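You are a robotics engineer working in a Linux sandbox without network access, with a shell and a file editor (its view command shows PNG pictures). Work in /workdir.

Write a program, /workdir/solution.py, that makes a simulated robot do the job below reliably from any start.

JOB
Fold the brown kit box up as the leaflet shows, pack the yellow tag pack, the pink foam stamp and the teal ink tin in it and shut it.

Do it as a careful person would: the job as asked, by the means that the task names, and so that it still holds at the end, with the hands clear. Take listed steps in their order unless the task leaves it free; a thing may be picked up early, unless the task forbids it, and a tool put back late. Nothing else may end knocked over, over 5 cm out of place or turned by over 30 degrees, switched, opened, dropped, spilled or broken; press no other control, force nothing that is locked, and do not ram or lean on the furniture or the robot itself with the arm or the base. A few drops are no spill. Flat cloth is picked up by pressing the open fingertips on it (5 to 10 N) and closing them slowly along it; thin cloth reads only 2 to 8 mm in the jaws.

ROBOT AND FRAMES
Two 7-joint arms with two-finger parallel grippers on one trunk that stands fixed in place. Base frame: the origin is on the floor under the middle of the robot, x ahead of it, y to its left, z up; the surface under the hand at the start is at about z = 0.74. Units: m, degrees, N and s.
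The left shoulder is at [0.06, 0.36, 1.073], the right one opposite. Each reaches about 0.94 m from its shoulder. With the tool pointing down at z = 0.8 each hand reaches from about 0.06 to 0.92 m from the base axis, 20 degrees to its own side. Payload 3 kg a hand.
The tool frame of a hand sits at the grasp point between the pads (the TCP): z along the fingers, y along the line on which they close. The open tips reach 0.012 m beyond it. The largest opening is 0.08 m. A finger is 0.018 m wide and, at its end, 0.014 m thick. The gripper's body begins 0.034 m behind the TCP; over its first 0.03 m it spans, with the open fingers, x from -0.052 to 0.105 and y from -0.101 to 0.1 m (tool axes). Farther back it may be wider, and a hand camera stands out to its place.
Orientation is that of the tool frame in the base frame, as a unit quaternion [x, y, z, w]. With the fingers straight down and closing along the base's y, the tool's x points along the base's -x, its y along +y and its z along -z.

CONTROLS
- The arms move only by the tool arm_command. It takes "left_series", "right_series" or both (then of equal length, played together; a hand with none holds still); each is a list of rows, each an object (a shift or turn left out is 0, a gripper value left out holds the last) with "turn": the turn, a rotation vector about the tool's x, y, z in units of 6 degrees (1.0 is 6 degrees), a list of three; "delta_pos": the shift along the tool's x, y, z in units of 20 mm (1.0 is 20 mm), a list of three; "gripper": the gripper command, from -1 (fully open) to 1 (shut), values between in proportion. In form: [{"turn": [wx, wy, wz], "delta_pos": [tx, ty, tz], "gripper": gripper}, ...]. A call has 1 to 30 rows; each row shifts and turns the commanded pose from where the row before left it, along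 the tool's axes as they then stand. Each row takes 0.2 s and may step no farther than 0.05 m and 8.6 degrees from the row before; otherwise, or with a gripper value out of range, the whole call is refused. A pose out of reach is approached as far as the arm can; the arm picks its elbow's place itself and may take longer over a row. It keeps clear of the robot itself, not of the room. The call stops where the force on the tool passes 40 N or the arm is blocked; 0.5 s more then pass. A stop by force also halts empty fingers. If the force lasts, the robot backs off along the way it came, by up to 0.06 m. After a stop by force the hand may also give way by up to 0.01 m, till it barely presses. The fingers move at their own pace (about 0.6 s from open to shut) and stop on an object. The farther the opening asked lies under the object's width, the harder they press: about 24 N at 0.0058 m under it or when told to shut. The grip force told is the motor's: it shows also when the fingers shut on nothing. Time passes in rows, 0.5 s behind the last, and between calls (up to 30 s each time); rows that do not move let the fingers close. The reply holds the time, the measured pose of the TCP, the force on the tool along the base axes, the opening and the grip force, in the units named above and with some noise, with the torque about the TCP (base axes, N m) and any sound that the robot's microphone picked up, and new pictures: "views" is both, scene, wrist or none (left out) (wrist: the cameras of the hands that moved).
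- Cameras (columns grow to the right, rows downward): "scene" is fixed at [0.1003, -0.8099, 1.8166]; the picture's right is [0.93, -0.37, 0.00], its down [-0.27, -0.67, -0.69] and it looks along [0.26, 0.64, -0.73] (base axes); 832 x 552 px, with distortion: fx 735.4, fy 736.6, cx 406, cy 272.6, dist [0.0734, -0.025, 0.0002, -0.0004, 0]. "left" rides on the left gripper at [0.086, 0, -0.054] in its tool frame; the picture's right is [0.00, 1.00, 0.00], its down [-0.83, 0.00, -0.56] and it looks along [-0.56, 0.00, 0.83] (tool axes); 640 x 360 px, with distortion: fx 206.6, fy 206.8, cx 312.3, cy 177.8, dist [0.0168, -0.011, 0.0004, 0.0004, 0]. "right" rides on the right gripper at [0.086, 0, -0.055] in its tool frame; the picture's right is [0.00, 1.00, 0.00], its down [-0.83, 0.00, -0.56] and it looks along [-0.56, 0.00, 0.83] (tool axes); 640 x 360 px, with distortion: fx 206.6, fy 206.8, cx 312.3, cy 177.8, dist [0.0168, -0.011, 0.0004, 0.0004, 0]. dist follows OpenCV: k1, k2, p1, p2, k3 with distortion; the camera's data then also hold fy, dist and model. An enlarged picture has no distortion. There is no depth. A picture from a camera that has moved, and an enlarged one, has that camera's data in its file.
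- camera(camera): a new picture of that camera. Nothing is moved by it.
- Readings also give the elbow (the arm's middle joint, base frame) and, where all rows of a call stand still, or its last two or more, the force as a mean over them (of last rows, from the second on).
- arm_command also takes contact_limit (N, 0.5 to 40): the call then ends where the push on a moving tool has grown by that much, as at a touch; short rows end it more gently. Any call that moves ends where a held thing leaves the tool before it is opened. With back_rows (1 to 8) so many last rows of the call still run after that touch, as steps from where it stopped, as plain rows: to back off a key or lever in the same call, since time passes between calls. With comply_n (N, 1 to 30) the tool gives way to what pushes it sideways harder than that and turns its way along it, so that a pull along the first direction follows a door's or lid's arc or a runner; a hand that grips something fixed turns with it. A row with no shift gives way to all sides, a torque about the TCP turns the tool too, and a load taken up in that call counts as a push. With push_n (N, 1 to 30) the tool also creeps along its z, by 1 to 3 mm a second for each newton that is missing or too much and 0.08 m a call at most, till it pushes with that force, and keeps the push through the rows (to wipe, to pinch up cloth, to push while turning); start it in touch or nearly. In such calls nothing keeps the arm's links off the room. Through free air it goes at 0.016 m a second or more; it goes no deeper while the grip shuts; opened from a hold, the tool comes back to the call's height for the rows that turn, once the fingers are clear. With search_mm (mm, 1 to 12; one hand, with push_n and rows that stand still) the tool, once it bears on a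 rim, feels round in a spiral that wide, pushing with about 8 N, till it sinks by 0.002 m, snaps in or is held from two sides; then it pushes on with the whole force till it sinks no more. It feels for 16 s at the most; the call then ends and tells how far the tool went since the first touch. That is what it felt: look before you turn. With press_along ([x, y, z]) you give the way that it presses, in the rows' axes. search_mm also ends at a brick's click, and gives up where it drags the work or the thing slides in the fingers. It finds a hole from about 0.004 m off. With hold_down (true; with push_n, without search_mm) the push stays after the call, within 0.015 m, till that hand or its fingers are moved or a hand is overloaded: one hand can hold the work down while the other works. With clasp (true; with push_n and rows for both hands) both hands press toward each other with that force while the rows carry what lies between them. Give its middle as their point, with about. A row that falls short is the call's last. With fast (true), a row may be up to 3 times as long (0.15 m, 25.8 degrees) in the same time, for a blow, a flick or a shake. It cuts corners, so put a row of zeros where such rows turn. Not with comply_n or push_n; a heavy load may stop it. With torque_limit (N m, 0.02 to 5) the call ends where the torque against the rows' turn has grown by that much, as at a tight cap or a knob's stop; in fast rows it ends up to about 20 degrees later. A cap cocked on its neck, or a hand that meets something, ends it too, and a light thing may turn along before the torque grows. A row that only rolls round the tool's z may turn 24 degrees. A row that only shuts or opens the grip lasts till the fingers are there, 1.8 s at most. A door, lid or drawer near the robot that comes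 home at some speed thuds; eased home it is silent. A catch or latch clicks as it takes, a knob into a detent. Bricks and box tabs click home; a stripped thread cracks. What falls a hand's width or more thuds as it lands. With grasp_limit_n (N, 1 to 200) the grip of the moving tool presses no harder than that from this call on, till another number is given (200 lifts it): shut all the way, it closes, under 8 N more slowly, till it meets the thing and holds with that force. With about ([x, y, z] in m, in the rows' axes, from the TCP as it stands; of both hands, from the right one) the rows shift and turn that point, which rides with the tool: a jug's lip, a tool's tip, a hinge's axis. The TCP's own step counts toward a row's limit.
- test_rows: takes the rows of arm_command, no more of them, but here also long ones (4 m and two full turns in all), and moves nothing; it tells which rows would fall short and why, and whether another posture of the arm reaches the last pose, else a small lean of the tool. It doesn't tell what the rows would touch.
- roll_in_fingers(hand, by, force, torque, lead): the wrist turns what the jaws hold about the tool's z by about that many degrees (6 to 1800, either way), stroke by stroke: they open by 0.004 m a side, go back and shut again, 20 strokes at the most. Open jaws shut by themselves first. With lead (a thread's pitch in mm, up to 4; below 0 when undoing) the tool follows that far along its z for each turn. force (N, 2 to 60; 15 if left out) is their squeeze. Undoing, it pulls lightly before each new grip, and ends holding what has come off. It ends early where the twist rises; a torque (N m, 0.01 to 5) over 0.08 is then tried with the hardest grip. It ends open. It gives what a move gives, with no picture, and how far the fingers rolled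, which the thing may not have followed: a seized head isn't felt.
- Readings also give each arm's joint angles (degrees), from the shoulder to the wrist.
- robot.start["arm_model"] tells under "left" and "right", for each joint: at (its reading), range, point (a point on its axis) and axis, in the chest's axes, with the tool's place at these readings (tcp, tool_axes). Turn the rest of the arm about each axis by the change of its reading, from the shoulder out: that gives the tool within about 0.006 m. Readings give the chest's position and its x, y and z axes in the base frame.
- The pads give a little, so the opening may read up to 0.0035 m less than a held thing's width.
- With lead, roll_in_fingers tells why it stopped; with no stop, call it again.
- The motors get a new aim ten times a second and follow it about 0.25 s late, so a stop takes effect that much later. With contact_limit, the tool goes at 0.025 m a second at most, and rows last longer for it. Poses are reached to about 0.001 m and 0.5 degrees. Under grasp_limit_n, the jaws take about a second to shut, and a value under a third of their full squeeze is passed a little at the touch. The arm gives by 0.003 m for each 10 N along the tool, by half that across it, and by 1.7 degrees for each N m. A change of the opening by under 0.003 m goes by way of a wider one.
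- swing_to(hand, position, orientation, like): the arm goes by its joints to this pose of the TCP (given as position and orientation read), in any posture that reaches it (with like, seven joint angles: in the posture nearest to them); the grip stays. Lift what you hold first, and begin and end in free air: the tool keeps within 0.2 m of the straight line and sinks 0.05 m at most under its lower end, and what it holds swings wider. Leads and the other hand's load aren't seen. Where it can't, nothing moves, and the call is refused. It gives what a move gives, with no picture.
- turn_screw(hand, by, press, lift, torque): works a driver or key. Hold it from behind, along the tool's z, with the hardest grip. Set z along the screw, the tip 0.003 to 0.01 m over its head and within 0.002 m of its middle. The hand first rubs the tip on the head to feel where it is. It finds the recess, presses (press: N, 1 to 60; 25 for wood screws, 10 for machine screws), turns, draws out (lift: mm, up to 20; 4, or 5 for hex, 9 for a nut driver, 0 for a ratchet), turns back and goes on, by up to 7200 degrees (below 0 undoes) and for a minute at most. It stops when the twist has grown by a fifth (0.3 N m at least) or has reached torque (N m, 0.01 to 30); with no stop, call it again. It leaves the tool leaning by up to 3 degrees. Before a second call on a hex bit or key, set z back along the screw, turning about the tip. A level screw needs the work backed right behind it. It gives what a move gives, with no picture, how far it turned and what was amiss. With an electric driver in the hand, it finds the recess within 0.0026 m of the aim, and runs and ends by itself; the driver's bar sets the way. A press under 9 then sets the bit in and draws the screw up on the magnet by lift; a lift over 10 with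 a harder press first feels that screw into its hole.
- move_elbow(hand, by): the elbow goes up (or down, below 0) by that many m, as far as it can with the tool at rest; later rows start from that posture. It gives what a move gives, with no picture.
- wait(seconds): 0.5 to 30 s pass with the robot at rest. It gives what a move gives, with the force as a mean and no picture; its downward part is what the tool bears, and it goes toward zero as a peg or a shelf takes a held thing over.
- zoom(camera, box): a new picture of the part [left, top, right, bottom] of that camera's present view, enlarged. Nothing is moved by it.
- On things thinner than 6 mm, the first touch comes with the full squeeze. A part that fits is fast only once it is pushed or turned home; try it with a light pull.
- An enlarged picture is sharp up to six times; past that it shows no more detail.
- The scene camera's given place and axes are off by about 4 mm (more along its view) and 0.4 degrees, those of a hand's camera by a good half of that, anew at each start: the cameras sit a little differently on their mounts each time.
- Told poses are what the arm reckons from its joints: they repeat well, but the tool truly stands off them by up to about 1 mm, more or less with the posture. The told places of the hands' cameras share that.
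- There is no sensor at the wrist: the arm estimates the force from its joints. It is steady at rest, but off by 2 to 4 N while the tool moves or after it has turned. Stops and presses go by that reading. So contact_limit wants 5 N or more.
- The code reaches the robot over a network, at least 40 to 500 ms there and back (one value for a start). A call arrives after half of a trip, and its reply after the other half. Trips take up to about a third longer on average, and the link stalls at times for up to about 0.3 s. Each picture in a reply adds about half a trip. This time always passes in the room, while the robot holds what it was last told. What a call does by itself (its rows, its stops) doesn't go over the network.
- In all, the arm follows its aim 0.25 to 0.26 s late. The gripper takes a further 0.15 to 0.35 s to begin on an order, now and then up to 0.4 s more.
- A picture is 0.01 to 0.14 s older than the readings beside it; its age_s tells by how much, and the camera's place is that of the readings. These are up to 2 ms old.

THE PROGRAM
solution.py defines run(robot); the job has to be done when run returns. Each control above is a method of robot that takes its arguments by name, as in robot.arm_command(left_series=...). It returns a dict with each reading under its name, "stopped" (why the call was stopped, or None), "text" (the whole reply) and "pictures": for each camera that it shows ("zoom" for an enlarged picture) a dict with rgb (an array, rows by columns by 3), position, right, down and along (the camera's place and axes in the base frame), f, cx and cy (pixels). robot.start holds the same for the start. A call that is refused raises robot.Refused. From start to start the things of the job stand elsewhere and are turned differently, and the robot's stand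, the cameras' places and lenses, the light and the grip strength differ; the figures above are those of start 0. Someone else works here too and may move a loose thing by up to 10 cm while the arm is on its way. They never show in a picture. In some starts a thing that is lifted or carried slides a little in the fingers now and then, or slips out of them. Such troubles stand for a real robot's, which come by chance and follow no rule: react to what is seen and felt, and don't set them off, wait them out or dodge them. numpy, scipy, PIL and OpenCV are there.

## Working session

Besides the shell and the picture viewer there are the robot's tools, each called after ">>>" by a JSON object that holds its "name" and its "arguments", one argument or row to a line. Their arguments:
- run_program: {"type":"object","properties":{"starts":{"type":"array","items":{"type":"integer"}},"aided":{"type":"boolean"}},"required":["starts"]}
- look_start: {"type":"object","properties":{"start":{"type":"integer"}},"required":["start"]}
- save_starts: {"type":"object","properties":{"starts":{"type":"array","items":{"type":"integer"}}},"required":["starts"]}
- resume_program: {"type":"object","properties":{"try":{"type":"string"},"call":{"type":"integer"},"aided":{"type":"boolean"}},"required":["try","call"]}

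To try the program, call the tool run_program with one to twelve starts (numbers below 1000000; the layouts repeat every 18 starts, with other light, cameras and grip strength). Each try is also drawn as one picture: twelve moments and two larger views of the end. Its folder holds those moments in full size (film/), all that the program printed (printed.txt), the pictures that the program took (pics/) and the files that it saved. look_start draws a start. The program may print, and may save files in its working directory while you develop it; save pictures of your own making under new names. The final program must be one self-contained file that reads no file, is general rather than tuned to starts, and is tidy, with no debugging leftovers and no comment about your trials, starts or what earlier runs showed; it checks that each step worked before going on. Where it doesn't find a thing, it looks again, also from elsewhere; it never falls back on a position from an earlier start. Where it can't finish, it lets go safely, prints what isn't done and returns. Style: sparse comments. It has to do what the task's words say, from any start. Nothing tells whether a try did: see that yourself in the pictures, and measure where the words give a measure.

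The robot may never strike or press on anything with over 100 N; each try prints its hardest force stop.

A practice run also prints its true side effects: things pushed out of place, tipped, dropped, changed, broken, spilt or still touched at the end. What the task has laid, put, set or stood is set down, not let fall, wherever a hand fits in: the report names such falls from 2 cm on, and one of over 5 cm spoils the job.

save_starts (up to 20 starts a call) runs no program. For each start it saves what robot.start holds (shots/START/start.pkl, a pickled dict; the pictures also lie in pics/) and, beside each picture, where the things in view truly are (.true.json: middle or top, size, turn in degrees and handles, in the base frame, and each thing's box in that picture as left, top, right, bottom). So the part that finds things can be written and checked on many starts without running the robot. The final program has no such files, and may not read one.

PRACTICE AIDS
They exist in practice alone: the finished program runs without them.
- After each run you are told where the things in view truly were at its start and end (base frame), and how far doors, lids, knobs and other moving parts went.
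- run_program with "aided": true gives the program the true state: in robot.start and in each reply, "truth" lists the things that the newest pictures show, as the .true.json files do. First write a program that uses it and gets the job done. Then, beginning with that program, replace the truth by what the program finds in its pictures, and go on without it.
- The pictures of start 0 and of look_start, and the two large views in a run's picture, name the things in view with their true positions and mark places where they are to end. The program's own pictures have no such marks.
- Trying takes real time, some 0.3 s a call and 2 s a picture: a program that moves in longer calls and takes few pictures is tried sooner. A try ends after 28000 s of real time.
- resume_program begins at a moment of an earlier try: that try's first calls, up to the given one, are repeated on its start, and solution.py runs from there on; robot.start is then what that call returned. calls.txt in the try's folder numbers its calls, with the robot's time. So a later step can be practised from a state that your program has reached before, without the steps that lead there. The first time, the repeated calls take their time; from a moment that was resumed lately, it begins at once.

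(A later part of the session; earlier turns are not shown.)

```bash
cd /workdir; cat dev/st.py; cat dev/m.py; cat dev/mk.sh
```

```text
SIDE = {"left": 1, "right": -1}
FT, FW = 0.0137, 0.0085
def nat(h, lean, roll=0, twist=0): return rot(EZ, twist) @ rot(EY, roll) @ pose(90 * SIDE[h], lean)
def finger(b, h, side, x, y, z, lean, roll, w=0.08, outer=False, back=0.0, twist=0):
    """low corner of the finger on the +X (side=1) or -X side"""
    return b.tip(x, y, z, nat(h, lean, roll, twist), w, off=(FW, SIDE[h] * side * (w / 2 + FT * outer), -back))
def up(P, dz): return (P[0] + [0, 0, dz],) + tuple(P[1:])
def pad(b, h, sg, XH, L, Y, th, roll, lean, d=0.002, below=0.008):
    t = np.radians(th)
    rr, bl = (L - d, below) if th + roll <= 90 else (L - 0.011, 0)
    x = XH + rr * np.cos(t) + 0.0015 * np.sin(t); z = 0.0015 + rr * np.sin(t) - 0.0015 * np.cos(t)
    return finger(b, h, sg, sg * x, Y, z, lean, sg * roll, back=bl)
def arc(a, c, n=7): return np.linspace(a, c, int(abs(c - a) / n) + 2)[1:]
TOP = 156
def sides(g, b):
    XH, L = 0.0914, 0.0535; N = ["Ls", "Rs", "Lfe", "Rfe"]
    far = np.clip((b.c[0] - 0.46) / 0.18, 0, 1)
    YA, YB, LL, LR, RO = -0.04, 0.04, 15 + 10 * far, 8 + 8 * far, 20 - 6 * far
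    b.stage("far")
    see = finger(b, "right", -1, -0.138, YA, -0.007, LR, -6.2, outer=True)
    pre = pad(b, "left", 1, XH, L, YB, 14, RO - 5, LL, d=-0.010, below=0.009)
    g.go(left=up(pre, 0.06), right=up(see, 0.06))
    g.go(left=up(pre, 0.008), right=up(see, 0.016))
    r = g.goo(left=pre, right=see, step=0.002, hold=1); b.log("seesaw", r, N)
    r = g.goo(left=pad(b, "left", 1, XH, L, YB, 14, RO - 5, LL, d=0.003, below=0.009), step=0.003)
    r = g.goo(right=finger(b, "right", 1, -0.044, YA, -0.007, LR, 2), step=0.002, turn=1.5, hold=1); b.log("hold", r, N)
    r = g.goo(left=[pad(b, "left", 1, XH, L, YB, t, RO, LL, d=0.003) for t in arc(14, 45)], step=0.004, turn=3)
    r = g.goo(left=[pad(b, "left", 1, XH, L, YB, t, 20 if t > 100 else RO + (20 - RO) * (t - 45) / 55, LL) for t in arc(45, TOP)], step=0.01); b.log("top", r, N)
    r = g.note(g.robot.wait(seconds=5))
    r = g.goo(left=[pad(b, "left", 1, XH, L, YB, t, 20, LL) for t in arc(TOP, 80, 12)], step=0.02, views="both"); b.log("back", r, N)
    b.update(); b.stage("near")
    pin = finger(b, "left", -1, 0.022, YB, -0.009, 15, -14, outer=True)
    r = g.go(left=[up(pin, 0.03), up(pin, 0.015)])
    r = g.goo(left=pin, step=0.002, hold=1); b.log("pin", r, N)
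    pre = pad(b, "right", -1, XH, L, YA, 0, 8, LR, d=-0.008, below=0.003)
    g.go(right=[up(g.cmd["right"], 0.025), up(pre, 0.025), up(pre, 0.008)])
    r = g.goo(right=[pre, pad(b, "right", -1, XH, L, YA, 0, 8, LR, d=0.003, below=0.003)], step=0.002)
    r = g.goo(right=[pad(b, "right", -1, XH, L, YA, t, k, LR, d=d, below=bl) for t, k, bl, d in ((5, 15, .004, .003), (10, 20, .005, .0025), (20, 20, .007, .0015), (30, 20, .008, .001), (45, 20, .008, .001))], step=0.004, turn=3); b.log("45", r, N)
    r = g.goo(right=[pad(b, "right", -1, XH, L, YA, t, 20, LR) for t in arc(45, TOP)], step=0.01); b.log("top", r, N)
    r = g.note(g.robot.wait(seconds=5))
    r = g.goo(right=[pad(b, "right", -1, XH, L, YA, t, 20, LR) for t in arc(TOP, 80, 12)], step=0.02)
    r = g.go(left=up(g.cmd["left"], 0.1), right=up(g.cmd["right"], 0.05), views="both"); b.log("end", r, N)
XS = 0.0914
def pinch(b, h, sg, Y, z=0.03, w=None, lean=12, out=0.0): return b.tip(sg * (XS + out), Y, z, nat(h, lean), w)
def grab(g, b, h, sg, Y, lean=12, **other):
    P = lambda z, w, out=0.0: pinch(b, h, sg, Y, z, w, lean, out)
    g.go(**{h: P(0.09, 0.05, 0.006)}, **other); g.level()
    r = g.go(**{h: [P(0.03, 0.05, 0.006), P(0.03, 0.0, 0.003), P(0.03, 0.0)]}, hold=3)
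    r = g.goo(**{h: P(0.026, None)}, step=0.004); b.log("grab %s" % r[h + "_width"], r, ["Ls", "Rs"])
def ear_pose(b, h, sg, th, z=0.028, rc=0.045, gap=0.0, out=0.0):
    e = SIDE[h]; t = np.radians(th)
    u, n = np.array([-sg * np.sin(t), e * np.cos(t)]), np.array([sg * np.cos(t), e * np.sin(t)])
    p = np.array([sg * (XS + out), e * 0.078]) + rc * u + (FT * abs(n[0]) + FW * abs(n[1]) + 0.0015 + gap) * n
    return b.tip(p[0], p[1], z, nat(h, 15 if h == 'left' else 20), 0.0)
def ear(g, b, h, sg, top=145, out=0.0, N=None):
    pre = ear_pose(b, h, sg, -35, gap=0.005)
    g.go(**{h: [up(pre, 0.055), pre]})
    r = g.goo(**{h: [ear_pose(b, h, sg, t, out=out * max(0, t - 90) / (top - 90)) for t in arc(-35, top, 10)]}, step=0.012); b.log("top", r, N)
    r = g.note(g.robot.wait(seconds=4))
    r = g.goo(**{h: [ear_pose(b, h, sg, t) for t in arc(top, 70, 15)] + [up(ear_pose(b, h, sg, 70), 0.055)]}, step=0.02, views="both"); b.log("back", r, N)
YF, LC = 0.0818, 0.1147
def chain_pose(b, X, th, lean=25, gap=0.0, deep=0.013):
    t = np.radians(th); rr, bl = (LC + gap, deep) if th + lean <= 90 else (LC - deep, 0)
    return b.tip(X, YF + rr * np.cos(t) + 0.0015 * np.sin(t), 0.0015 + rr * np.sin(t) - 0.0015 * np.cos(t), nat("left", lean), 0.0, off=(-FW, 0, -bl))
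def over_pose(b, X, ph, r=0.044):
    t = np.radians(ph)
    return b.tip(X, YF - r * np.sin(t) + 0.0015 * np.cos(t), 0.0545 + r * np.cos(t) + 0.0015 * np.sin(t), nat("left", 25 - ph / 10), 0.0, off=(-FW, 0, 0))
def front(g, b):
    N = ["Ls", "Rs", "Lfe", "Rfe", "Fw", "Wt", "Iw", "Bw"]; X = 0.06; Y = -0.04
    lifted = pinch(b, "right", 1, Y, 0.03 + 0.032, lean=12 + 4.5)
    pre = chain_pose(b, X, 22, gap=0.018)
    g.go(left=up(pre, 0.04))
    r = g.goo(left=pre, right=lifted, step=0.008); b.log("lifted", r, N)
    print([t["centre"] for k, t in g.T.items() if k.endswith("inner wall")])
    r = g.goo(left=chain_pose(b, X, 22, gap=0.002), step=0.004, views="both"); b.log("under", r, N)
    r = g.goo(left=chain_pose(b, X, 23, gap=-0.001), right=pinch(b, "right", 1, Y, 0.026), step=0.003, hold=1); b.log("lowered", r, N)
    r = g.goo(left=[chain_pose(b, X, t) for t in arc(23, 50, 5)], step=0.01); b.log("50", r, N)
    r = g.goo(left=[chain_pose(b, X, t) for t in arc(50, 90, 5)], step=0.01, views="both"); b.log("90", r, N)
    for a, c in ((0, 20), (20, 45), (45, 75), (75, 100)):
        r = g.goo(left=[over_pose(b, X, t) for t in arc(a, c, 6)], step=0.01, views="both" if c == 100 else "none"); b.log("over%d" % c, r, N)
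def fork(b, X, Y, z, roll, w, outer=False, back=0.0):
    """left hand closing along Y; a tip corner of its -Y finger"""
    return b.tip(X, Y, z, rot(EX, -roll) @ DOWN, w, off=(0, -(w / 2 + FT * outer), -back))
def chain2(b, X, th, roll=22, gap=0.0, deep=0.013):
    t = np.radians(th); rr, bl = (LC + gap, deep) if th + roll <= 90 else (LC - deep, 0)
    return fork(b, X, YF + rr * np.cos(t) + 0.0015 * np.sin(t), 0.0015 + rr * np.sin(t) - 0.0015 * np.cos(t), roll, 0.0, True, bl)
def over2(b, X, ph, w, r=0.046, roll=20):
    t = np.radians(ph)
    return fork(b, X, YF - r * np.sin(t) + 0.0015 * np.cos(t), 0.0545 + r * np.cos(t) + 0.0015 * np.sin(t), roll, w, True)
def fork2(b, X, Y, z, roll, w):
    """left hand closing along Y; the pad corner of its +Y finger"""
    return b.tip(X, Y, z, rot(EX, -roll) @ DOWN, w, off=(0, w / 2, 0))

def front2(g, b):
    N = ["Rs", "Lfe", "Rfe", "Fw", "Wt", "Iw"]; X = 0.06; Y = -0.04; L = ("left",)
    lifted = pinch(b, "right", 1, Y, 0.03 + 0.032, lean=12 + 4.5)
    under = lambda gap: fork(b, X, 0.199 + gap, 0.046, 22, 0.0, True, 0.013)
    g.go(left=up(under(0.014), 0.04))
    r = g.goo(left=under(0.014), right=lifted, step=0.008); b.log("lifted", r, N)
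    r = g.goo(left=under(0.001), step=0.004); b.log("under", r, N)
    r = g.goo(left=chain2(b, X, 23, gap=-0.001), right=pinch(b, "right", 1, Y, 0.026), step=0.003, hold=1); b.log("lowered", r, N)
    r = g.goo(left=[chain2(b, X, t) for t in arc(23, 70, 5)], step=0.01); b.log("70", r, N, L)
    X = -0.05
    r = g.goo(left=[chain2(b, X, 70)] + [chain2(b, X, t) for t in arc(70, 90, 5)], step=0.02); b.log("90", r, N, L)
def roll(g, b):
    N = ["Rs", "Lfe", "Rfe", "Fw", "Wt", "Iw"]; X = -0.05; W = 0.044; L = ("left",)
    r = g.go(left=[over2(b, X, 0, W, r=0.05)], hold=3)
    for a, c in ((0, 30), (30, 50), (50, 62)):
        r = g.go(left=[over2(b, X, t, W, r=0.05 - t / 62 * 0.006) for t in arc(a, c, 6)], step=0.01); b.log("over%d" % c, r, N, L)
    way = [fork2(b, X, Y, z, ro, W) for Y, z, ro in ((.0875, .054, 20), (.0865, .046, 18), (.0855, .040, 15), (.085, .034, 12), (.085, .028, 8), (.085, .022, 4), (.085, .016, 0), (.092, .015, 0), (.1, .015, 0), (.1, .008, 0))]
    r = g.go(left=way, step=0.003, turn=3); b.log("down", r, N, L)
    p, R = g.cmd["left"]
    r = g.go(left=(p, R, 0.0), hold=6)
    for i in range(5):
        r = g.note(g.robot.wait(seconds=2)); b.log("squeeze %s" % r["left_width"], r, N, L)
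        if r["left_width"] < 0.0105: break
    g.go(left=(p, R, 0.024), hold=2)
    r = g.go(left=(p - [0, 0, .012], R), step=0.002, hold=4); b.log("palm", r, N, L)
    r = g.go(left=[b.tip(X, 0.078, 0.066, DOWN), b.tip(-0.04, 0.14, 0.085, DOWN)])
def back_ears(g, b):
    N = ["Ls", "Rs", "Lbe", "Rbe"]
    g.go(left=b.tip(0.03, 0.15, 0.11, nat("left", 12), 0.05))
    b.stage("bears1")
    g.go(right=[pinch(b, "right", 1, -0.04, 0.03, 0.03)], hold=1)
    g.go(right=[pinch(b, "right", 1, -0.04, 0.09, 0.03), up(ear_pose(b, "right", -1, -35, gap=0.005), 0.07)])
    b.update()
    grab(g, b, "left", 1, 0.05, lean=15); b.stage("bears2")
    ear(g, b, "right", -1, top=158, N=N); b.stage("bears3")
    ear(g, b, "right", 1, top=160, N=N)
def carry(g, b, h, dx, dy):
    p, R = g.cmd[h]; d = b.B @ [dx, dy, 0]
    r = g.go(**{h: [(p + [0, 0, 0.004], R), (p + d + [0, 0, 0.004], R)]}, step=0.015); b.c = b.c + d
    return r
def let_go(g, h, w=0.03, dz=0.065):
    p, R = g.cmd[h]
    g.go(**{h: (p, R, w)}, hold=1); g.go(**{h: (p + [0, 0, dz], R)})
XW, LW, WTOP = 0.0874, 0.0453, 102
def wings(g, b):
    N = ["Bw", "Lid", "Lw", "Rw"]
    far = np.clip((b.c[0] - 0.46) / 0.18, 0, 1)
    YP, LP, LL, RO, TW = -0.26, 18, 6, 20 - 4 * far, 30
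    b.stage("farw")
    see = finger(b, "left", -1, -0.130, -0.198, -0.008, LL, -6.2, outer=True, twist=TW)
    pre = pad(b, "right", 1, XW, LW, YP, 16, RO - 5, LP, d=-0.010, below=0.009)
    g.go(left=up(see, 0.08), right=up(pre, 0.08)); g.level()
    g.go(left=up(see, 0.016), right=up(pre, 0.008))
    r = g.goo(left=see, right=pre, step=0.002, hold=1); b.log("seesaw", r, N)
    r = g.goo(right=pad(b, "right", 1, XW, LW, YP, 16, RO - 5, LP, d=0.003, below=0.009), step=0.003)
    pin = finger(b, "left", -1, -0.130, -0.198, -0.004, LL, 2, outer=True, twist=TW)
    r = g.goo(left=pin, step=0.002, turn=1.5, hold=1); b.log("hold", r, N)
    r = g.goo(right=[pad(b, "right", 1, XW, LW, YP, t, RO, LP, d=0.003) for t in arc(16, 45)], step=0.004, turn=3); b.log("45", r, N)
    r = g.goo(right=[pad(b, "right", 1, XW, LW, YP, t, RO, LP) for t in arc(45, WTOP)], step=0.01); b.log("top", r, N); r = g.note(g.robot.wait(seconds=4)); b.log("top", r, N)
    r = g.goo(right=[pad(b, "right", 1, XW, LW, YP, t, RO, LP) for t in arc(WTOP, 48, 12)], step=0.02); b.log("back", r, N)
def nearw(g, b):
    N = ["Bw", "Lid", "Lw", "Rw"]; LP = 22
    b.update(); b.stage("nearw", Lw=57)
    pin = finger(b, "right", -1, 0.0, -0.283, -0.010, LP, -8, outer=True, twist=-15)
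    r = g.go(right=[up(g.cmd["right"], 0.025), up(pin, 0.06), up(pin, 0.03)]); g.elbow("right", 33); g.go(right=up(pin, 0.015))
    r = g.goo(right=pin, step=0.002, hold=1); b.log("pin", r, N)
    YP = -0.192; LP = 10
    pre = pad(b, "left", -1, XW, LW, YP, 0, 8, 2, d=-0.008, below=0.003)
    r = g.go(left=[up(g.cmd["left"], 0.025), up(pre, 0.025), up(pre, 0.008)])
    r = g.goo(left=[pre, pad(b, "left", -1, XW, LW, YP, 0, 8, 2, d=0.003, below=0.003)], step=0.002)
    r = g.goo(left=[pad(b, "left", -1, XW, LW, YP, t, k, 2, d=d, below=bl) for t, k, bl, d in ((5, 15, .004, .003), (10, 20, .005, .0025), (20, 20, .007, .0015), (30, 20, .008, .001), (45, 20, .008, .001))], step=0.004, turn=3); b.log("45", r, N)
    r = g.goo(left=[pad(b, "left", -1, XW, LW, YP, t, 20, LP) for t in arc(45, WTOP + 4)], step=0.01); b.log("top", r, N); r = g.note(g.robot.wait(seconds=4)); b.log("top", r, N)
    r = g.goo(left=[pad(b, "left", -1, XW, LW, YP, 75, 20, 7), b.tip(-XW, YP, 0.018, nat("left", 7), 0.06)], step=0.02); b.log("back", r, N)

YL, LF = -0.2875, 0.0475
def push_pose(b, X, YH, zh, L, th, lean=25, gap=0.0, deep=0.009, inset=0.011):
    """right hand, shut, behind a panel hinged at (YH, zh) that points to -Y at th = 0"""
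    t = np.radians(th); rr, bl = (L + gap, deep) if th + lean <= 90 else (L - inset, 0)
    return b.tip(X, YH - rr * np.cos(t) - 0.0015 * np.sin(t), zh + rr * np.sin(t) - 0.0015 * np.cos(t), nat("right", lean), 0.0, off=(-FW, 0, -bl))
def flap(g, b):
    N = ["Bw", "Lid", "Lw", "Rw", "Fl"]; X = -0.052; Y = -0.2
    b.update(); b.stage("flap1", Rw=92)
    P = lambda z, w, inn=0.0, roll=0: b.tip(-XW + inn, Y, z, nat("left", 7, roll), w)
    F = lambda th, lean=25, **k: push_pose(b, X, YL, 0.0015, LF, th, lean, **k)
    r = g.go(left=[P(0.007, 0.06), P(0.007, 0.0)], hold=3); b.log("loose", r, N)
    g.go(right=[up(g.cmd["right"], 0.02), (up(g.cmd["right"], 0.03)[0] + b.B @ [0, -0.05, 0], None, 0.0), up(F(20, gap=0.02), 0.01)])
    r = g.goo(left=P(0.03, None), right=F(20, gap=0.02), step=0.006); b.log("lift", r, N); print(g.T.get("brown kit box lid flap", {}).get("centre"))
    r = g.goo(right=F(20, gap=0.002), step=0.004); b.log("under", r, N)
    r = g.goo(left=P(-0.003, None, roll=3), right=F(20, gap=-0.002), step=0.003, hold=1); b.log("lowered", r, N)
    r = g.goo(right=[F(t, gap=-0.002) for t in arc(20, 60, 5)], step=0.005); b.log("60", r, N)
    r = g.goo(right=[F(t) for t in arc(60, 88, 5)], step=0.005); b.log("90", r, N)
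    r = g.goo(right=[F(t) for t in arc(88, 66, 10)] + [F(40, gap=0.012)], step=0.01); b.log("back", r, N)
    let_go(g, "left", 0.06, 0.085)
    b.update(); b.stage("flap2", Fl=55, Rw=57)
    grab(g, b, "left", -1, 0.05, lean=15)
    r = g.goo(right=[F(t) for t in arc(40, 160, 7)], step=0.008); b.log("top", r, N)
    r = g.note(g.robot.wait(seconds=4)); b.log("top", r, N)
    r = g.goo(right=[F(t) for t in arc(150, 75, 12)] + [F(50, gap=0.015)], step=0.02, views="both"); b.log("back", r, N)
YB, ZB, LB, LD = -0.0815, 0.0546, 0.2075, 0.153
def lid_axes(ph):
    t = np.radians(ph); return np.array([0, np.sin(t), np.cos(t)]), np.array([0, np.cos(t), -np.sin(t)])
def on_lid(ph, X, r, d, bw=90):
    u, n = lid_axes(ph + bw - 90); t = np.radians(bw)
    return np.array([X, YB - 0.0531 * np.cos(t), 0.0015 + 0.0531 * np.sin(t)]) + r * u + d * n
def back_wall(g, b):
    N = ["Lbe", "Rbe", "Bw", "Lid", "Lw", "Rw", "Fl"]; X = -0.083; Y = 0.05
    b.stage("backwall", Fl=88)
    F = lambda th, lean=25, **k: push_pose(b, X, YB, 0.0015, LB, th, lean, **{"deep": 0.013, "inset": 0.013, **k})
    g.go(right=[up(F(6.5, gap=0.035), 0.02), F(6.5, gap=0.018)])
    r = g.goo(left=pinch(b, "left", -1, Y, 0.03 + 0.02, lean=15 + 6), step=0.006, turn=2); b.log("lift", r, N); print(g.T.get("brown kit box lid flap", {}).get("centre"))
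    r = g.goo(right=F(6.5, gap=0.002), step=0.004); b.log("under", r, N)
    r = g.goo(left=pinch(b, "left", -1, Y, 0.024, lean=15), right=F(7, gap=-0.001), step=0.003, turn=1.5, hold=1); b.log("lowered", r, N)
    for a, c in ((7, 30), (30, 60), (60, 90)):
        b.stage("bw%d" % c, Bw=min(c, 90))
        r = g.goo(right=[F(t, gap=-0.001) for t in arc(a, c, 4)], step=0.015); b.log("bw%d" % c, r, N)
    G = lambda ph: b.tip(*on_lid(ph, X, 0.141, -0.0015), nat("right", 25), 0.0, off=(-FW, 0, 0))
    b.stage("prebend", Lid=20)
    r = g.goo(right=[G(t) for t in arc(0, 27, 5)], step=0.015, hold=5); b.log("lid", r, N)
    back_off(g, b)
def back_off(g, b):
    N = ["Bw", "Lid", "Lw", "Rw", "Fl"]; X = -0.083
    G = lambda ph, bw=90: b.tip(*on_lid(ph, X, 0.141, -0.0015, bw), nat("right", 25), 0.0, off=(-FW, 0, 0))
    g.note(g.robot.wait(seconds=3))
    b.stage("bwback", Lid=12, Bw=50)
    r = g.goo(right=[G(np.interp(t, [50, 90], [8, 27]), t) for t in arc(90, 35, 8)], step=0.03, views="both"); b.log("back", r, N)
def on_wing(th, s=0.027):
    t = np.radians(th); return XW + s * np.cos(t) + 0.0015 * np.sin(t), s * np.sin(t) - 0.0015 * np.cos(t)
def vee(b, ph, th, r=0.114, bw=90, roll=None, X=None):
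    """right hand, open: the near fingertip on the lid, the far one on the wing at angle th"""
    x, d = on_wing(th); n = lid_axes(ph + bw - 90)[1]
    roll = np.degrees(np.arcsin((d + 0.0027) / 0.08)) if roll is None else roll
    R = pose(-90, np.clip(82 - ph, 18, 48)) @ rot(EX, -roll)
    P = on_lid(ph, x - 0.08 * np.cos(np.radians(roll)) if X is None else X, r, -0.0015 - FW * abs(n @ R[:, 0]) - FT * max(0, n @ R[:, 1]), bw)
    return b.tip(*P, R, 0.08, off=(0, 0.04, 0))
def poke(b, ph, th, r=0.122, out=0.0):
    """left hand, shut: a corner of its tip against the near wing"""
    R = pose(170, 23, 170); x, d = on_wing(th)
    return b.tip(*on_lid(ph, -x - out, r, d), R, 0.0, off=max(((x, y, 0) for x in (-FW, FW) for y in (-FT, FT)), key=lambda c: (R @ c)[0]))
def shift(P, b, dy): return (P[0] + b.B @ [0, dy, 0],) + tuple(P[1:])
def shut(g, b):
    N = ["Bw", "Lid", "Lw", "Rw", "Fl"]; TO, TI = 35, 113; P0, P1 = 27, 58
    b.stage("shut", Bw=52, Lid=14, Lw=57, Rw=57, Fl=88)
    let_go(g, "left", 0.03, 0.045); b.update()
    top = lambda z, y=0.0: b.tip(-0.05, 0.083 + y, z, nat("left", 18), 0.0, off=(FW, 0, 0))
    V = lambda bw: vee(b, np.interp(bw, [50, 90], [8, 20]), TO, r=np.interp(bw, [60, 90], [0.122, 0.114]), bw=bw)
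    g.go(left=[up(top(0.064), 0.015), top(0.064)], right=[shift(g.cmd["right"], b, -0.02), V(25)], hold=1); g.level()
    r = g.goo(left=top(0.046), step=0.003); b.log("held", r, N)
    b.stage("shut1", Bw=90, Lid=30)
    r = g.go(right=[V(t) for t in arc(25, 90, 8)] + [vee(b, t, TO) for t in (26, 32, 37)], step=0.025); b.log("up", r, N)
    g.note(g.robot.wait(seconds=3))
    r = g.go(right=[vee(b, t, TO) for t in (32, P0)], step=0.012, views="both"); b.log("eased", r, N)
    r = g.go(left=[top(0.066), b.tip(-0.14, 0.06, 0.10, pose(140, 12, 160), 0.0), poke(b, P0, TO, out=0.02), poke(b, P0, TO)]); b.log("there", r, N)
    b.stage("shut2", Lw=105, Rw=105)
    for a, c in ((TO, 80), (80, TI)):
        r = g.go(left=[poke(b, P0, t) for t in arc(a, c, 8)], right=[vee(b, P0, t) for t in arc(a, c, 8)], views="both"); b.log("sq", r, N)
    for a, c in ((P0, 42), (42, 50), (50, P1)):
        b.stage("shut%d" % c, Lid=(a + c) / 2)
        r = g.go(left=[poke(b, t, TI) for t in arc(a, c, 2)], right=[vee(b, t, TI) for t in arc(a, c, 2)], step=0.01, views="both" if c == 58 else "none"); b.log(str(c), r, N)
    b.stage("rel", Lid=58, Lw=90, Rw=90)
    F = lambda ph, r=0.114: vee(b, ph, 90, r, roll=-5, X=0.02)
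    r = g.go(left=[poke(b, P1, t) for t in arc(TI, 65, 10)] + [poke(b, P1, 65, out=0.02)], right=[vee(b, P1, t) for t in arc(TI, 65, 10)] + [F(P1)]); b.log("rel", r, N)
    b.update()
    def tuck(ph, th, s=0.038):
        t = np.radians(th - 90); P = on_lid(ph, -0.035, LD - s * np.sin(t) + 0.0015, s * np.cos(t))
        if P[2] < 0.0675:
            H = on_lid(ph, -0.035, LD + 0.0015, 0); P = H + (P - H) * (H[2] - 0.0675) / (H[2] - P[2])
        return b.tip(*P, nat("left", 27), 0.0, off=(-FW, 0, 0))
    b.stage("ramp"); g.elbow("right", 28)
    r = g.go(left=[b.tip(-0.135, 0.06, 0.10, pose(130, 6, 150), 0.0), b.tip(-0.10, 0.115, 0.09, pose(95, 12, 90), 0.0), shift(tuck(66, 90), b, 0.025), shift(tuck(66, 90), b, 0.008)],
             right=[F(58), F(62, .11), F(66, .105)], views="both"); b.log("ramp", r, N)
    b.stage("tuck", Lid=66, Fl=104)
    r = g.go(left=tuck(66, 106), step=0.004); b.log("tuck", r, N)
    for a, c in ((66, 72), (72, 77)):
        b.stage("shut%d" % c, Lid=(a + c) / 2, Fl=104)
        r = g.go(left=[tuck(t, 106) for t in arc(a, c, 1.5)], right=[F(t + 1, .105) for t in arc(a, c, 1.5)], step=0.01); b.log(str(c), r, N + ["Wt"])
    r = g.go(left=[shift(g.cmd["left"], b, 0.02), up(shift(g.cmd["left"], b, 0.06), 0.04)]); b.log("off", r, N)
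    b.stage("home", Lid=85)
    r = g.goo(right=[F(t, .105) for t in arc(79, 94, 2)], step=0.01, hold=15); b.log("93", r, N + ["Wt"]); print(r["text"][-40:])
    r = g.go(right=up(g.cmd["right"], 0.02), step=0.004); b.log("up", r, N)
    r = g.go(right=up(g.cmd["right"], 0.12), views="both"); b.log("up", r, N)
    for i in range(2): r = g.note(g.robot.wait(seconds=15)); b.log("rest", r, N + ["Wt"], ())
def dry(robot):
    g = Rig(robot); b = Box(g); b.c = b.W(-.08, 0.08, 0)
    g.go(left=pinch(b, "left", 1, 0.05, 0.1, 0.03), right=pinch(b, "right", 1, -0.1, 0.1)); g.level()
    b.stage("go", Ls=90, Rs=90, Lfe=90, Rfe=90, Fw=90, Wt=90, Iw=90, Lbe=90, Rbe=90)
    wings(g, b); nearw(g, b); flap(g, b); back_wall(g, b); shut(g, b)
def run(robot):
    g = Rig(robot); g.note(robot.camera(camera="scene")); b = Box(g)
    p, R = g.cmd["left"]; g.cmd["left"] = (p - [0, 0, .006], R)
    back_off(g, b); shut(g, b)
#!/bin/bash
cd /workdir/dev; cat "$@" > ../solution.py; python3 -m py_compile ../solution.py
```

```bash
cd /workdir; cat dev/arm.py dev/plan.py dev/fake.py; cat dev/sheet.py dev/rect.py; ls shots/3 shots/3/pics; ls runs | tail -5
```

```text
"""offline Franka model (left arm mirrored in y)"""
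import numpy as np
from scipy.spatial.transform import Rotation as Rot
from scipy.spatial import ConvexHull
from scipy.optimize import least_squares
SH = np.array([0.06, -0.36, 1.073]); M = np.diag([1., -1, 1])
def rz(a): c, s = np.cos(a), np.sin(a); return np.array([[c, -s, 0], [s, c, 0], [0, 0, 1]])
def rx(a): c, s = np.cos(a), np.sin(a); return np.array([[1, 0, 0], [0, c, -s], [0, s, c]])
DH = [(0, 0, 0), (0, 0, -90), (0, .316, 90), (.0825, 0, 90), (-.0825, .384, -90), (0, 0, 90), (.088, 0, 90)]
LO = np.array([-164, -99, -164, 6, -164, -33, -209.]); HI = np.array([164, 99, 164, 174, 164, 179, 119.])
def fk(q):
    """right arm; q readings in degrees -> list of (p,R) for links 1..7 and the tool"""
    t = np.radians([q[0], q[1], q[2], -q[3], q[4], 180 - q[5] + 0, q[6]])
    t[5] = np.radians(180 - q[5])
    p, R, out = SH.copy(), np.eye(3), []
    for (a, d, al), th in zip(DH, t):
        p = p + R[:, 0] * a; R = R @ rx(np.radians(al)); p = p + R[:, 2] * d; R = R @ rz(th); out.append((p, R))
    out.append((p + R[:, 2] * 0.207, R @ rz(np.pi)))
    return out
def mir(p, R): return M @ p, M @ R @ M
def ik(h, p, R, q0=None, swivel=0.0):
    if h == "left": p, R = mir(p, R)
    az = np.degrees(np.arctan2(p[1] - SH[1], p[0] - SH[0]))
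    hd = (np.degrees(np.arctan2(R[1, 0], R[0, 0])) - 180 + 60) % 360 - 60
    q0 = np.array([az, 20, 0, 115, 0, 45, np.clip(az - hd, -205, 115)]) if q0 is None else q0
    def f(q):
        F = fk(q); w = F[4][0] - SH; n = np.cross([0, 0, 1], w); n /= np.linalg.norm(n)
        return np.r_[(F[7][0] - p) * 5, Rot.from_matrix(F[7][1].T @ R).as_rotvec(), ((F[3][0] - SH) @ n + swivel) * 2, 1e-4 * np.radians(q[2])]
    s = least_squares(f, np.clip(q0, LO + .1, HI - .1), bounds=(LO, HI))
    return s.x, np.abs(s.fun[:6]).max()

def jac(F):
    sg = np.array([1, 1, 1, -1, 1, -1, 1.])
    return np.array([np.r_[np.cross(F[i][1][:, 2], F[7][0] - F[i][0]), F[i][1][:, 2]] * sg[i] for i in range(7)]).T
def follow(h, q, p, R, W=np.ones(7), step=0.02, turn=4):
    """differential IK along the straight way to (p, R)"""
    if h == "left": p, R = mir(p, R)
    q = np.array(q, float); p0, R0 = fk(q)[7]; rv = Rot.from_matrix(R0.T @ R).as_rotvec()
    n = max(1, int(np.ceil(max(np.linalg.norm(p - p0) / step, np.degrees(np.linalg.norm(rv)) / turn))))
    for i in range(1, n + 1):
        pi, Ri = p0 + (p - p0) * i / n, R0 @ Rot.from_rotvec(rv * i / n).as_matrix()
        for _ in range(6):
            F = fk(q); e = np.r_[pi - F[7][0], Rot.from_matrix(Ri @ F[7][1].T).as_rotvec()]
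            if np.abs(e).max() < 2e-4: break
            J = jac(F) * W; free = np.ones(7)
            for _ in range(3):
                Jf = J * free; dq = np.degrees(W * free * (Jf.T @ np.linalg.solve(Jf @ Jf.T + 1e-5 * np.eye(6), e)))
                bad = (q + dq > HI) | (q + dq < LO)
                if not bad.any(): break
                free[bad] = 0
            q = np.clip(q + dq, LO, HI)
    return q, np.abs(e).max()
def cyl(a, b, r, n=12):
    a, b = np.array(a, float), np.array(b, float); z = (b - a) / np.linalg.norm(b - a)
    x = np.cross(z, [0.3, 0.5, 0.81]); x /= np.linalg.norm(x); y = np.cross(z, x)
    c = np.array([r * (np.cos(t) * x + np.sin(t) * y) for t in np.arange(n) * 2 * np.pi / n])
    return np.r_[a + c, b + c]
def box(x, y, z): return np.array([[i, j, k] for i in x for j in y for k in z], float)
T0 = 0.0123
def hand_parts(w):
    P = {"body": np.r_[box((-.02, .02), (-.101, .101), (-.034, -.034)), box((-.026, .026), (-.101, .101), (-.085, -.045)), box((-.032, .032), (-.04, .04), (-.10, -.04))],
         "block": box((-.052, -.02), (-.016, .016), (-.078, -.038)),
         "cam": np.r_[box((.085, .113), (-.022, .022), (-.075, -.046)), box((.07, .07), (-.022, .022), (-.075, -.055))],
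         "stalk": box((.02, .09), (-.008, .008), (-.10, -.075))}
    for s in (1, -1):
        P[f"f{s}"] = box((-.0087, .0087), (s * w / 2, s * (w / 2 + .0137)), (T0, T0 - .018))
        P[f"g{s}"] = np.r_[box((-.009, .009), (s * w / 2, s * (w / 2 + .0137)), (T0 - .018,)), box((-.0105, .0105), (s * w / 2, s * (w / 2 + .025)), (-.034,))]
    return P
LINKS = {2: {"l3": np.r_[cyl((0, 0, -.2), (0, 0, -.05), .056), cyl((.0825, .0, 0), (.0825, .11, 0), .056)]},
         3: {"l4": np.r_[cyl((0, 0, 0), (0, 0, .11), .056), cyl((-.0825, .08, 0), (-.0825, .125, 0), .056)]},
         4: {"l5a": np.r_[cyl((0, 0, -.26), (0, 0, -.21), .056), box((-.04, .04), (.03, .085), (-.13,))],
             "l5b": np.r_[box((-.035, .035), (.05, .085), (-.14,)), cyl((0, .05, 0), (0, .11, 0), .047), cyl((0, .11, 0), (0, .125, 0), .03)]},
         5: {"l6": np.r_[cyl((0, 0, -.04), (0, 0, .052), .047), cyl((.088, -.05, 0), (.088, .08, 0), .044)]},
         6: {"l7": cyl((0, 0, .05), (0, 0, .107), .044)}}
def parts(h, q, w=0.0):
    F = fk(q); out = {}
    for i, d in LINKS.items():
        for k, V in d.items(): out[k] = V @ F[i][1].T + F[i][0]
    for k, V in hand_parts(w).items(): out[k] = V @ F[7][1].T + F[7][0]
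    return {k: V @ M for k, V in out.items()} if h == "left" else out
def gap(A, B):
    """distance of two convex point sets (0 if they overlap), Gilbert's method"""
    v = A.mean(0) - B.mean(0); best = -1
    for _ in range(150):
        n = np.linalg.norm(v)
        if n < 3e-4: return 0.0
        s = A[np.argmin(A @ v)] - B[np.argmax(B @ v)]
        best = max(best, s @ v / n)
        if n - best < 4e-4: break
        d = s - v; v = v + d * np.clip(-(v @ d) / (d @ d), 0, 1)
    return max(best, 0.0)
def nearest(PA, PB, lim=0.06, k=1):
    res = []
    for a, A in PA.items():
        la, ha = A.min(0), A.max(0)
        for b, B in PB.items():
            if np.linalg.norm(np.maximum(0, np.maximum(la - B.max(0), B.min(0) - ha))) > lim: continue
            res.append((round(gap(A, B) * 1000), a, b))
    return sorted(res)[:k] or [(round(lim * 1000), "", "")]
if __name__ == "__main__":
    import json
    d = json.load(open("/workdir/runs/020_start3/cal.json"))
    e = d[0]; F = fk(e["right_joint angles"]); print(F[7][0], e["right_position"], F[3][0], e["right_elbow"], F[7][1].round(2), Rot.from_quat(e["right_orientation"]).as_matrix().round(2))
    F = fk(e["left_joint angles"]); print(mir(*F[7]), e["left_position"], Rot.from_quat(e["left_orientation"]).as_matrix().round(2))
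    for e in d:
        if e["tag"] in ("limit", "free"):
            print(e["tag"], nearest(parts("left", e["left_joint angles"]), parts("right", e["right_joint angles"]), k=2), round(np.linalg.norm(e["left_force"])), round(np.linalg.norm(e["right_force"])), len(e["text"]))
"""offline checks in the box frame (z=0 board top)"""
import sys; sys.path.insert(0, '/workdir/dev')
from arm import *
from lib0 import rot, frame, unit, EX, EY, EZ, DOWN
def pose(az, lean=0, laz=None):
    laz = az if laz is None else laz
    R = frame(-EZ, [np.cos(np.radians(az)), np.sin(np.radians(az)), 0])
    return rot([-np.sin(np.radians(laz)), np.cos(np.radians(laz)), 0], lean) @ R
def tipp(p, R, w=0.0, off=(0, 0, 0)): return (np.array(p, float) - R @ (np.array(off) + [0, 0, T0]), R, w)
def onfloor(p, R, w=0.0):
    """middle of the tips over p, lowest corner at p[2]"""
    low = abs(R[2, 0]) * .0087 + abs(R[2, 1]) * (w / 2 + .0137)
    return tipp([p[0], p[1], p[2] + low], R, w)
ZM = 0.0015
def mirx(P): return [(-x, y) for x, y in P]
def rect(x0, x1, y0, y1): return [(x0, y0), (x1, y0), (x1, y1), (x0, y1)]
EAR = [(.095, .079), (.143, .079), (.143, .119), (.133, .139), (.095, .139)]
WING = [(.088, -.142), (.108, -.152), (.124, -.17), (.1327, -.192), (.1327, -.266), (.088, -.283)]
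PANELS = {  # parent, point on hinge, axis, outline
    "base": (None, None, None, rect(-.0914, .0914, -.0815, .0818)),
    "Ls": ("base", (.0914, 0), -EY, rect(.0914, .145, -.079, .079)), "Rs": ("base", (-.0914, 0), EY, rect(-.145, -.0914, -.079, .079)),
    "Lfe": ("Ls", (0, .078), EX, EAR), "Rfe": ("Rs", (0, .078), EX, mirx(EAR)),
    "Lbe": ("Ls", (0, -.078), -EX, [(x, -y) for x, y in EAR]), "Rbe": ("Rs", (0, -.078), -EX, [(-x, -y) for x, y in EAR]),
    "Fw": ("base", (0, .0818), EX, rect(-.0935, .0935, .0818, .1348)), "Wt": ("Fw", (0, .1348), EX, rect(-.089, .089, .1348, .1414)),
    "Iw": ("Wt", (0, .1414), EX, rect(-.089, .089, .1414, .1935)),
    "Bw": ("base", (0, -.0815), -EX, rect(-.0917, .0917, -.1346, -.0815)), "Lid": ("Bw", (0, -.1346), -EX, rect(-.088, .088, -.2875, -.1346)),
    "Lw": ("Lid", (.0874, 0), -EY, WING), "Rw": ("Lid", (-.0874, 0), EY, mirx(WING)),
    "Fl": ("Lid", (0, -.2875), -EX, [(-.088, -.2875), (.088, -.2875), (.07, -.335), (-.07, -.335)])}
def place(name, ang):
    par, h, ax, _ = PANELS[name]
    if par is None: return np.eye(3), np.zeros(3)
    R0, t0 = place(par, ang); R = rot(ax, ang.get(name, 0)); h = np.array([h[0], h[1], ZM])
    return R0 @ R, R0 @ (h - R @ h) + t0
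def blank(ang):
    out = {}
    for k, (_, _, _, P) in PANELS.items():
        R, t = place(k, ang); out[k] = np.array([[x, y, z] for x, y in P for z in (0, .003)]) @ R.T + t
    return out
LAY = [(0.525, -.04, -3), (.665, .022, -3), (.574, .065, 2), (.598, -.098, 5), (.654, -.009, 10), (.548, .038, -6), (.727, 0, -5), (.689, .049, 3), (.581, -.086, 6)]
def check(L, R, ang={}, shift=(0, 0), lays=LAY, skip=(), verbose=True, tag="", sw=(0, 0)):
    """L, R: (tcp, R, w) in the box frame"""
    H = {h: {k: V @ P[1].T + P[0] for k, V in hand_parts(P[2]).items()} for h, P in (("left", L), ("right", R)) if P is not None}
    o = tag
    if len(H) == 2: o += f" hh{nearest(H['left'], H['right'])[0]}"
    B = {k: v for k, v in blank(ang).items() if k not in skip and v[:, 2].max() > .004}
    leaf = {"leaf": np.array([[.165 - shift[0] + d + .51 * z, y - shift[1], z] for z in (0, .265) for y in (-.23, .19) for d in (0, .004)])}
    worst = (99, "", ""); wl = {h: (99,) for h in H}; qs = {h: [] for h in H}; err = 0
    for x, y, yaw in lays:
        Bm = rot(EZ, yaw); c = np.array([x, y, .746]) + Bm @ [shift[0], shift[1], 0]; A = {}
        for h, P in (("left", L), ("right", R)):
            if P is None: continue
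            q, e = ik(h, c + Bm @ P[0], Bm @ P[1], swivel=0.27 * np.sin(np.radians(sw[h == "right"]))); err = max(err, e); qs[h].append(q)
            A[h] = {k: (V - c) @ Bm for k, V in parts(h, q, P[2]).items()}
            wl[h] = min(wl[h], nearest(A[h], leaf)[0])
        if len(A) == 2:
            arms = lambda d: {k: v for k, v in d.items() if k[0] == "l"}
            worst = min(worst, nearest(arms(A["left"]), A["right"])[0], nearest(A["left"], arms(A["right"]))[0])
    if len(H) == 2: o += f" arm{worst}"
    for h in H:
        big = {k: v for k, v in H[h].items() if k[0] != "f"}
        Q = np.array(qs[h]); m = np.minimum(Q - LO, HI - Q).min(0)
        o += f" | {h[0]} floor {min(v[:, 2].min() for v in big.values()) * 1000:.0f} box{nearest(big, B, .03)[0]} leaf{wl[h][:2]} J{m.argmin() + 1}:{m.min():.0f}"
    if err > 1e-3: o += f" IK {err:.3f}"
    if verbose: print(o.replace("'", "").replace(", , ", ""))
    return o
"""kinematic stand-in for the robot: python3 fake.py [layouts]"""
import sys, pickle, json, glob, io, contextlib, importlib.util
from arm import *
from lib0 import rot, EZ
import plan
def truth(n):
    T = {}
    for f in glob.glob(f'/workdir/shots/{n}/pics/*.true.json'):
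        d = json.load(open(f))
        for t in (d if isinstance(d, list) else d.get('things', d.get('truth'))): T[t['name']] = t
    return T
def swivel(q):
    F = fk(q); w = F[4][0] - SH; w /= np.linalg.norm(w); n = np.cross([0, 0, 1], w); n /= np.linalg.norm(n); e = F[3][0] - SH
    return np.degrees(np.arctan2(-(e @ n), e @ np.cross(w, n)))
def set_swivel(q, a):
    p, R = fk(q)[7]; q = np.array(q, float)
    for _ in range(200):
        d = a - swivel(q)
        if abs(d) < 0.5: break
        nv = np.linalg.svd(jac(fk(q)))[2][-1]; nv = nv / np.abs(nv).max()
        s = (swivel(q + 0.1 * nv) - swivel(q)) / 0.1
        q2 = q + nv * np.clip(d / s, -2, 2)
        if (q2 > HI).any() or (q2 < LO).any(): break
        q, _ = follow("right", q2, p, R)
    return q
class Fake:
    fake = True
    class Refused(Exception): pass
    def __init__(s, n, gaps=True):
        s.start = pickle.load(open(f'/workdir/shots/{n}/start.pkl', 'rb')); T = truth(n); s.start['truth'] = list(T.values()); s.T = T
        b = T['brown kit box']; s.B = rot(EZ, b['yaw'] - 180); s.c = np.array([*b['centre'][:2], .746])
        s.q = {h: np.array(s.start[h + '_joint angles'], float) for h in ('left', 'right')}
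        s.P = {h: (np.array(s.start[h + '_position']), Rot.from_quat(s.start[h + '_orientation']).as_matrix()) for h in s.q}
        s.w = {h: .08 for h in s.q}; s.t = 0; s.tag = 'start'; s.stats = {}; s.gaps = gaps
        s.leaf = {"leaf": np.array([[.165 + d + .51 * z, y, z] for z in (0, .265) for y in (-.23, .19) for d in (0, .004)])}
    def reply(s):
        r = {'stopped': None, 'text': '', 'time': s.t, 'pictures': {}, 'truth': []}
        for h in s.q:
            e = fk(s.q[h])[3][0]
            r.update({h + '_position': s.P[h][0].tolist(), h + '_orientation': Rot.from_matrix(s.P[h][1]).as_quat().tolist(), h + '_force': [0, 0, 0], h + '_wrist_torque': [0, 0, 0],
                      h + '_width': s.w[h], h + '_finger_force': 0, h + '_joint angles': s.q[h].tolist(), h + '_elbow': (M @ e if h == 'left' else e).tolist()})
        return r
    def low(s, k, v, extra=''):
        d = s.stats.setdefault(s.tag, {})
        if k not in d or v < d[k][0]: d[k] = (v, extra)
    def check(s, full):
        for h, q in s.q.items():
            m = np.minimum(q - LO, HI - q); s.low('J' + h[0], m.min(), f'q{m.argmin() + 1}'); s.low('sw' + h[0], -swivel(q)); s.low('si' + h[0], swivel(q)); s.low('q4' + h[0], q[3])
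        if not (full and s.gaps): return
        A = {h: {k: (V - s.c) @ s.B for k, V in parts(h, s.q[h], s.w[h]).items()} for h in s.q}
        s.low('wall', 600 - max(V[:, 1].max() for V in A['left'].values()) * 1000)
        arms = lambda d: {k: v for k, v in d.items() if k[0] == 'l'}; hand = lambda d: {k: v for k, v in d.items() if k[0] != 'l'}
        g = min(nearest(arms(A['left']), A['right'])[0], nearest(hand(A['left']), arms(A['right']))[0]); s.low('arm', g[0], g[1] + '-' + g[2])
        g = nearest(hand(A['left']), hand(A['right']), .04)[0]; s.low('hand', g[0], g[1] + '-' + g[2])
        if getattr(s, 'ang', None):
            off = s.B.T @ (s.box.c - s.c); P = {k: v + off for k, v in plan.blank(s.ang).items() if v[:, 2].max() > .004}
            for h in A:
                g = nearest({k: v for k, v in A[h].items() if k[0] not in 'fg'}, P, .03)[0]; s.low('box' + h[0], g[0], g[1] + '-' + g[2])
        for h in A:
            g = nearest(A[h], s.leaf, .04)[0]; s.low('leaf', g[0], h[0] + g[1])
            k, v = min(((k, V[:, 2].min()) for k, V in A[h].items() if k[0] not in 'fg'), key=lambda e: e[1]); s.low('z' + h[0], v * 1000, k)
    def arm_command(s, left_series=None, right_series=None, **kw):
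        S = {h: v for h, v in (('left', left_series), ('right', right_series)) if v}
        n = len(next(iter(S.values()))); assert n <= 30
        for i in range(n):
            for h, rows in S.items():
                row = rows[i]; p, R = s.P[h]; d = np.array(row.get('delta_pos', [0, 0, 0])) * .02; t = np.array(row.get('turn', [0, 0, 0])) * 6
                k = 3 if kw.get('fast') else 1
                assert np.linalg.norm(d) <= .05 * k and (np.linalg.norm(t) <= 8.6 * k or (np.abs(t[:2]).max() < 1e-9 and abs(t[2]) <= 24))
                s.P[h] = (p + R @ d, R @ Rot.from_rotvec(np.radians(t)).as_matrix())
                if 'gripper' in row: s.w[h] = (1 - row['gripper']) * .04
                s.q[h], e = follow(h, s.q[h], *s.P[h]); s.low('err' + h[0], -e * 1000)
            s.t += .2; s.check(i % 4 == 1 or i == n - 1)
        s.t += .75
        return s.reply()
    def wait(s, seconds): s.t += seconds + .3; return s.reply()
    def move_elbow(s, hand, by, deg=0):
        s.q[hand] = set_swivel(s.q[hand], deg); s.t += 2; s.check(True); return s.reply()
    def swing_to(s, hand, position, orientation, like=None):
        s.P[hand] = (np.array(position), Rot.from_quat(orientation).as_matrix())
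        s.q[hand], e = ik(hand, *s.P[hand], q0=np.array(like, float) if like is not None else None, swivel=0); s.low('err' + hand[0], -e * 1000); s.t += 3; s.check(True); return s.reply()
    def camera(s, camera): return s.reply()
def one(n):
    spec = importlib.util.spec_from_file_location('sol', '/workdir/solution.py'); m = importlib.util.module_from_spec(spec); spec.loader.exec_module(m)
    f = Fake(n)
    with contextlib.redirect_stdout(io.StringIO()): getattr(m, 'dry', m.run)(f)
    return f.stats, f.t, f.q
if __name__ == '__main__':
    from multiprocessing import Pool
    L = [int(a) for a in sys.argv[1:]] or [2, 4, 7, 8, 11, 14, 16]
    with Pool(2) as p: res = p.map(one, L)
    for tag in res[0][0]:
        o = f'{tag:8s}'
        for k in ('errl', 'errr', 'Jl', 'Jr', 'q4l', 'q4r', 'swl', 'sil', 'swr', 'sir', 'wall', 'arm', 'hand', 'leaf', 'boxl', 'boxr', 'zl', 'zr'):
            c = [(r[0][tag][k][0], n, r[0][tag][k][1]) for r, n in zip(res, L) if k in r[0].get(tag, {})]
            if not c: continue
            v, n, e = min(c)
            if k[:3] == 'err' and v > -1 or k[0] == 'J' and v > 12 or k[:2] == 'q4' and v > 45 or k in ('hand', 'leaf') and v >= 30 or k[:3] == 'box' and v >= 15 or k == 'arm' and v >= 50 or k[0] == 'z' and v > 30 or k[:2] == 'si' and v > -10 or k == 'wall' and v > 90: continue
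            o += f' {k}={-v if k[:2] in ("sw", "er") else v:.0f}{e and ":" + e}@{n}'
        print(o)
    print('time', round(res[0][1]), *([r[2] for r in res] if len(L) == 1 else []))
import sys
from PIL import Image, ImageDraw
def sheet(files, cols, out='/tmp/s.png', w=None):
    ims=[Image.open(f).convert('RGB') for f in files]
    w=w or min(1664//cols, max(i.width for i in ims))
    ims=[i.resize((w,int(i.height*w/i.width)),Image.LANCZOS) for i in ims]
    h=max(i.height for i in ims)
    S=Image.new('RGB',(w*cols,h*((len(ims)+cols-1)//cols)))
    for k,(i,f) in enumerate(zip(ims,files)):
        ImageDraw.Draw(i).text((4,4),f.split('/')[-1],fill=(255,255,0))
        S.paste(i,(w*(k%cols),h*(k//cols)))
    S.save(out)
if __name__=='__main__':
    sheet(sys.argv[2:],int(sys.argv[1]))
import json, numpy as np, cv2
from PIL import Image
def load(p):
    d=json.load(open(p+'.json')); d['rgb']=np.array(Image.open(p+'.png').convert('RGB')); return d
def project(c,P):
    q=np.asarray(P,float)-np.array(c['position'])
    z=q@np.array(c['along']); x=q@np.array(c['right'])/z; y=q@np.array(c['down'])/z
    if c.get('dist') is not None:
        k1,k2,p1,p2,k3=c['dist']; r2=x*x+y*y; s=1+k1*r2+k2*r2*r2+k3*r2**3
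        x,y=x*s+2*p1*x*y+p2*(r2+2*x*x), y*s+p1*(r2+2*y*y)+2*p2*x*y
    return np.stack([c['f']*x+c['cx'], c.get('fy',c['f'])*y+c['cy']],-1)
if __name__=='__main__':
    a=np.radians(3); c=np.array([0.609,-0.034])
    res=0.00035
    Ys=np.arange(-0.345,0.21,res); Xs=np.arange(-0.16,0.16,res)
    Y,X=np.meshgrid(Ys,Xs)
    P=np.stack([c[0]+np.cos(a)*X-np.sin(a)*Y,c[1]+np.sin(a)*X+np.cos(a)*Y,0*X+0.749],-1)
    out=np.zeros(X.shape+(3,),np.uint8)
    for k in (5,4,3,2):
        cam=load(f'/workdir/runs/003_start3/pics/00{k}_zoom'); uv=project(cam,P).astype(np.float32)
        im=cv2.remap(cam['rgb'],uv[...,0],uv[...,1],cv2.INTER_LINEAR)
        ok=(uv[...,0]>1)&(uv[...,0]<cam['rgb'].shape[1]-2)&(uv[...,1]>1)&(uv[...,1]<cam['rgb'].shape[0]-2)
        out[ok]=im[ok]
    m=(out[...,0].astype(int)-out[...,2]>12)&(out[...,0]>70)
    cs,_=cv2.findContours(m.astype(np.uint8),cv2.RETR_CCOMP,cv2.CHAIN_APPROX_NONE)
    for cc in cs:
        if cv2.contourArea(cc)>300:
            ap=cv2.approxPolyDP(cc,1.6,True)[:,0]
            print([(round(Xs[j]*1000,1),round(Ys[i]*1000,1)) for i,j in ap].__repr__().replace('np.float64',''))
    Image.fromarray(out).save('/tmp/s.png')
shots/3:
pics
start.pkl

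shots/3/pics:
000_left.json
000_left.png
000_left.true.json
000_right.json
000_right.png
000_right.true.json
000_scene.json
000_scene.png
000_scene.true.json
043_start3
044_start3
045_start3
046_start3
047_start3
```

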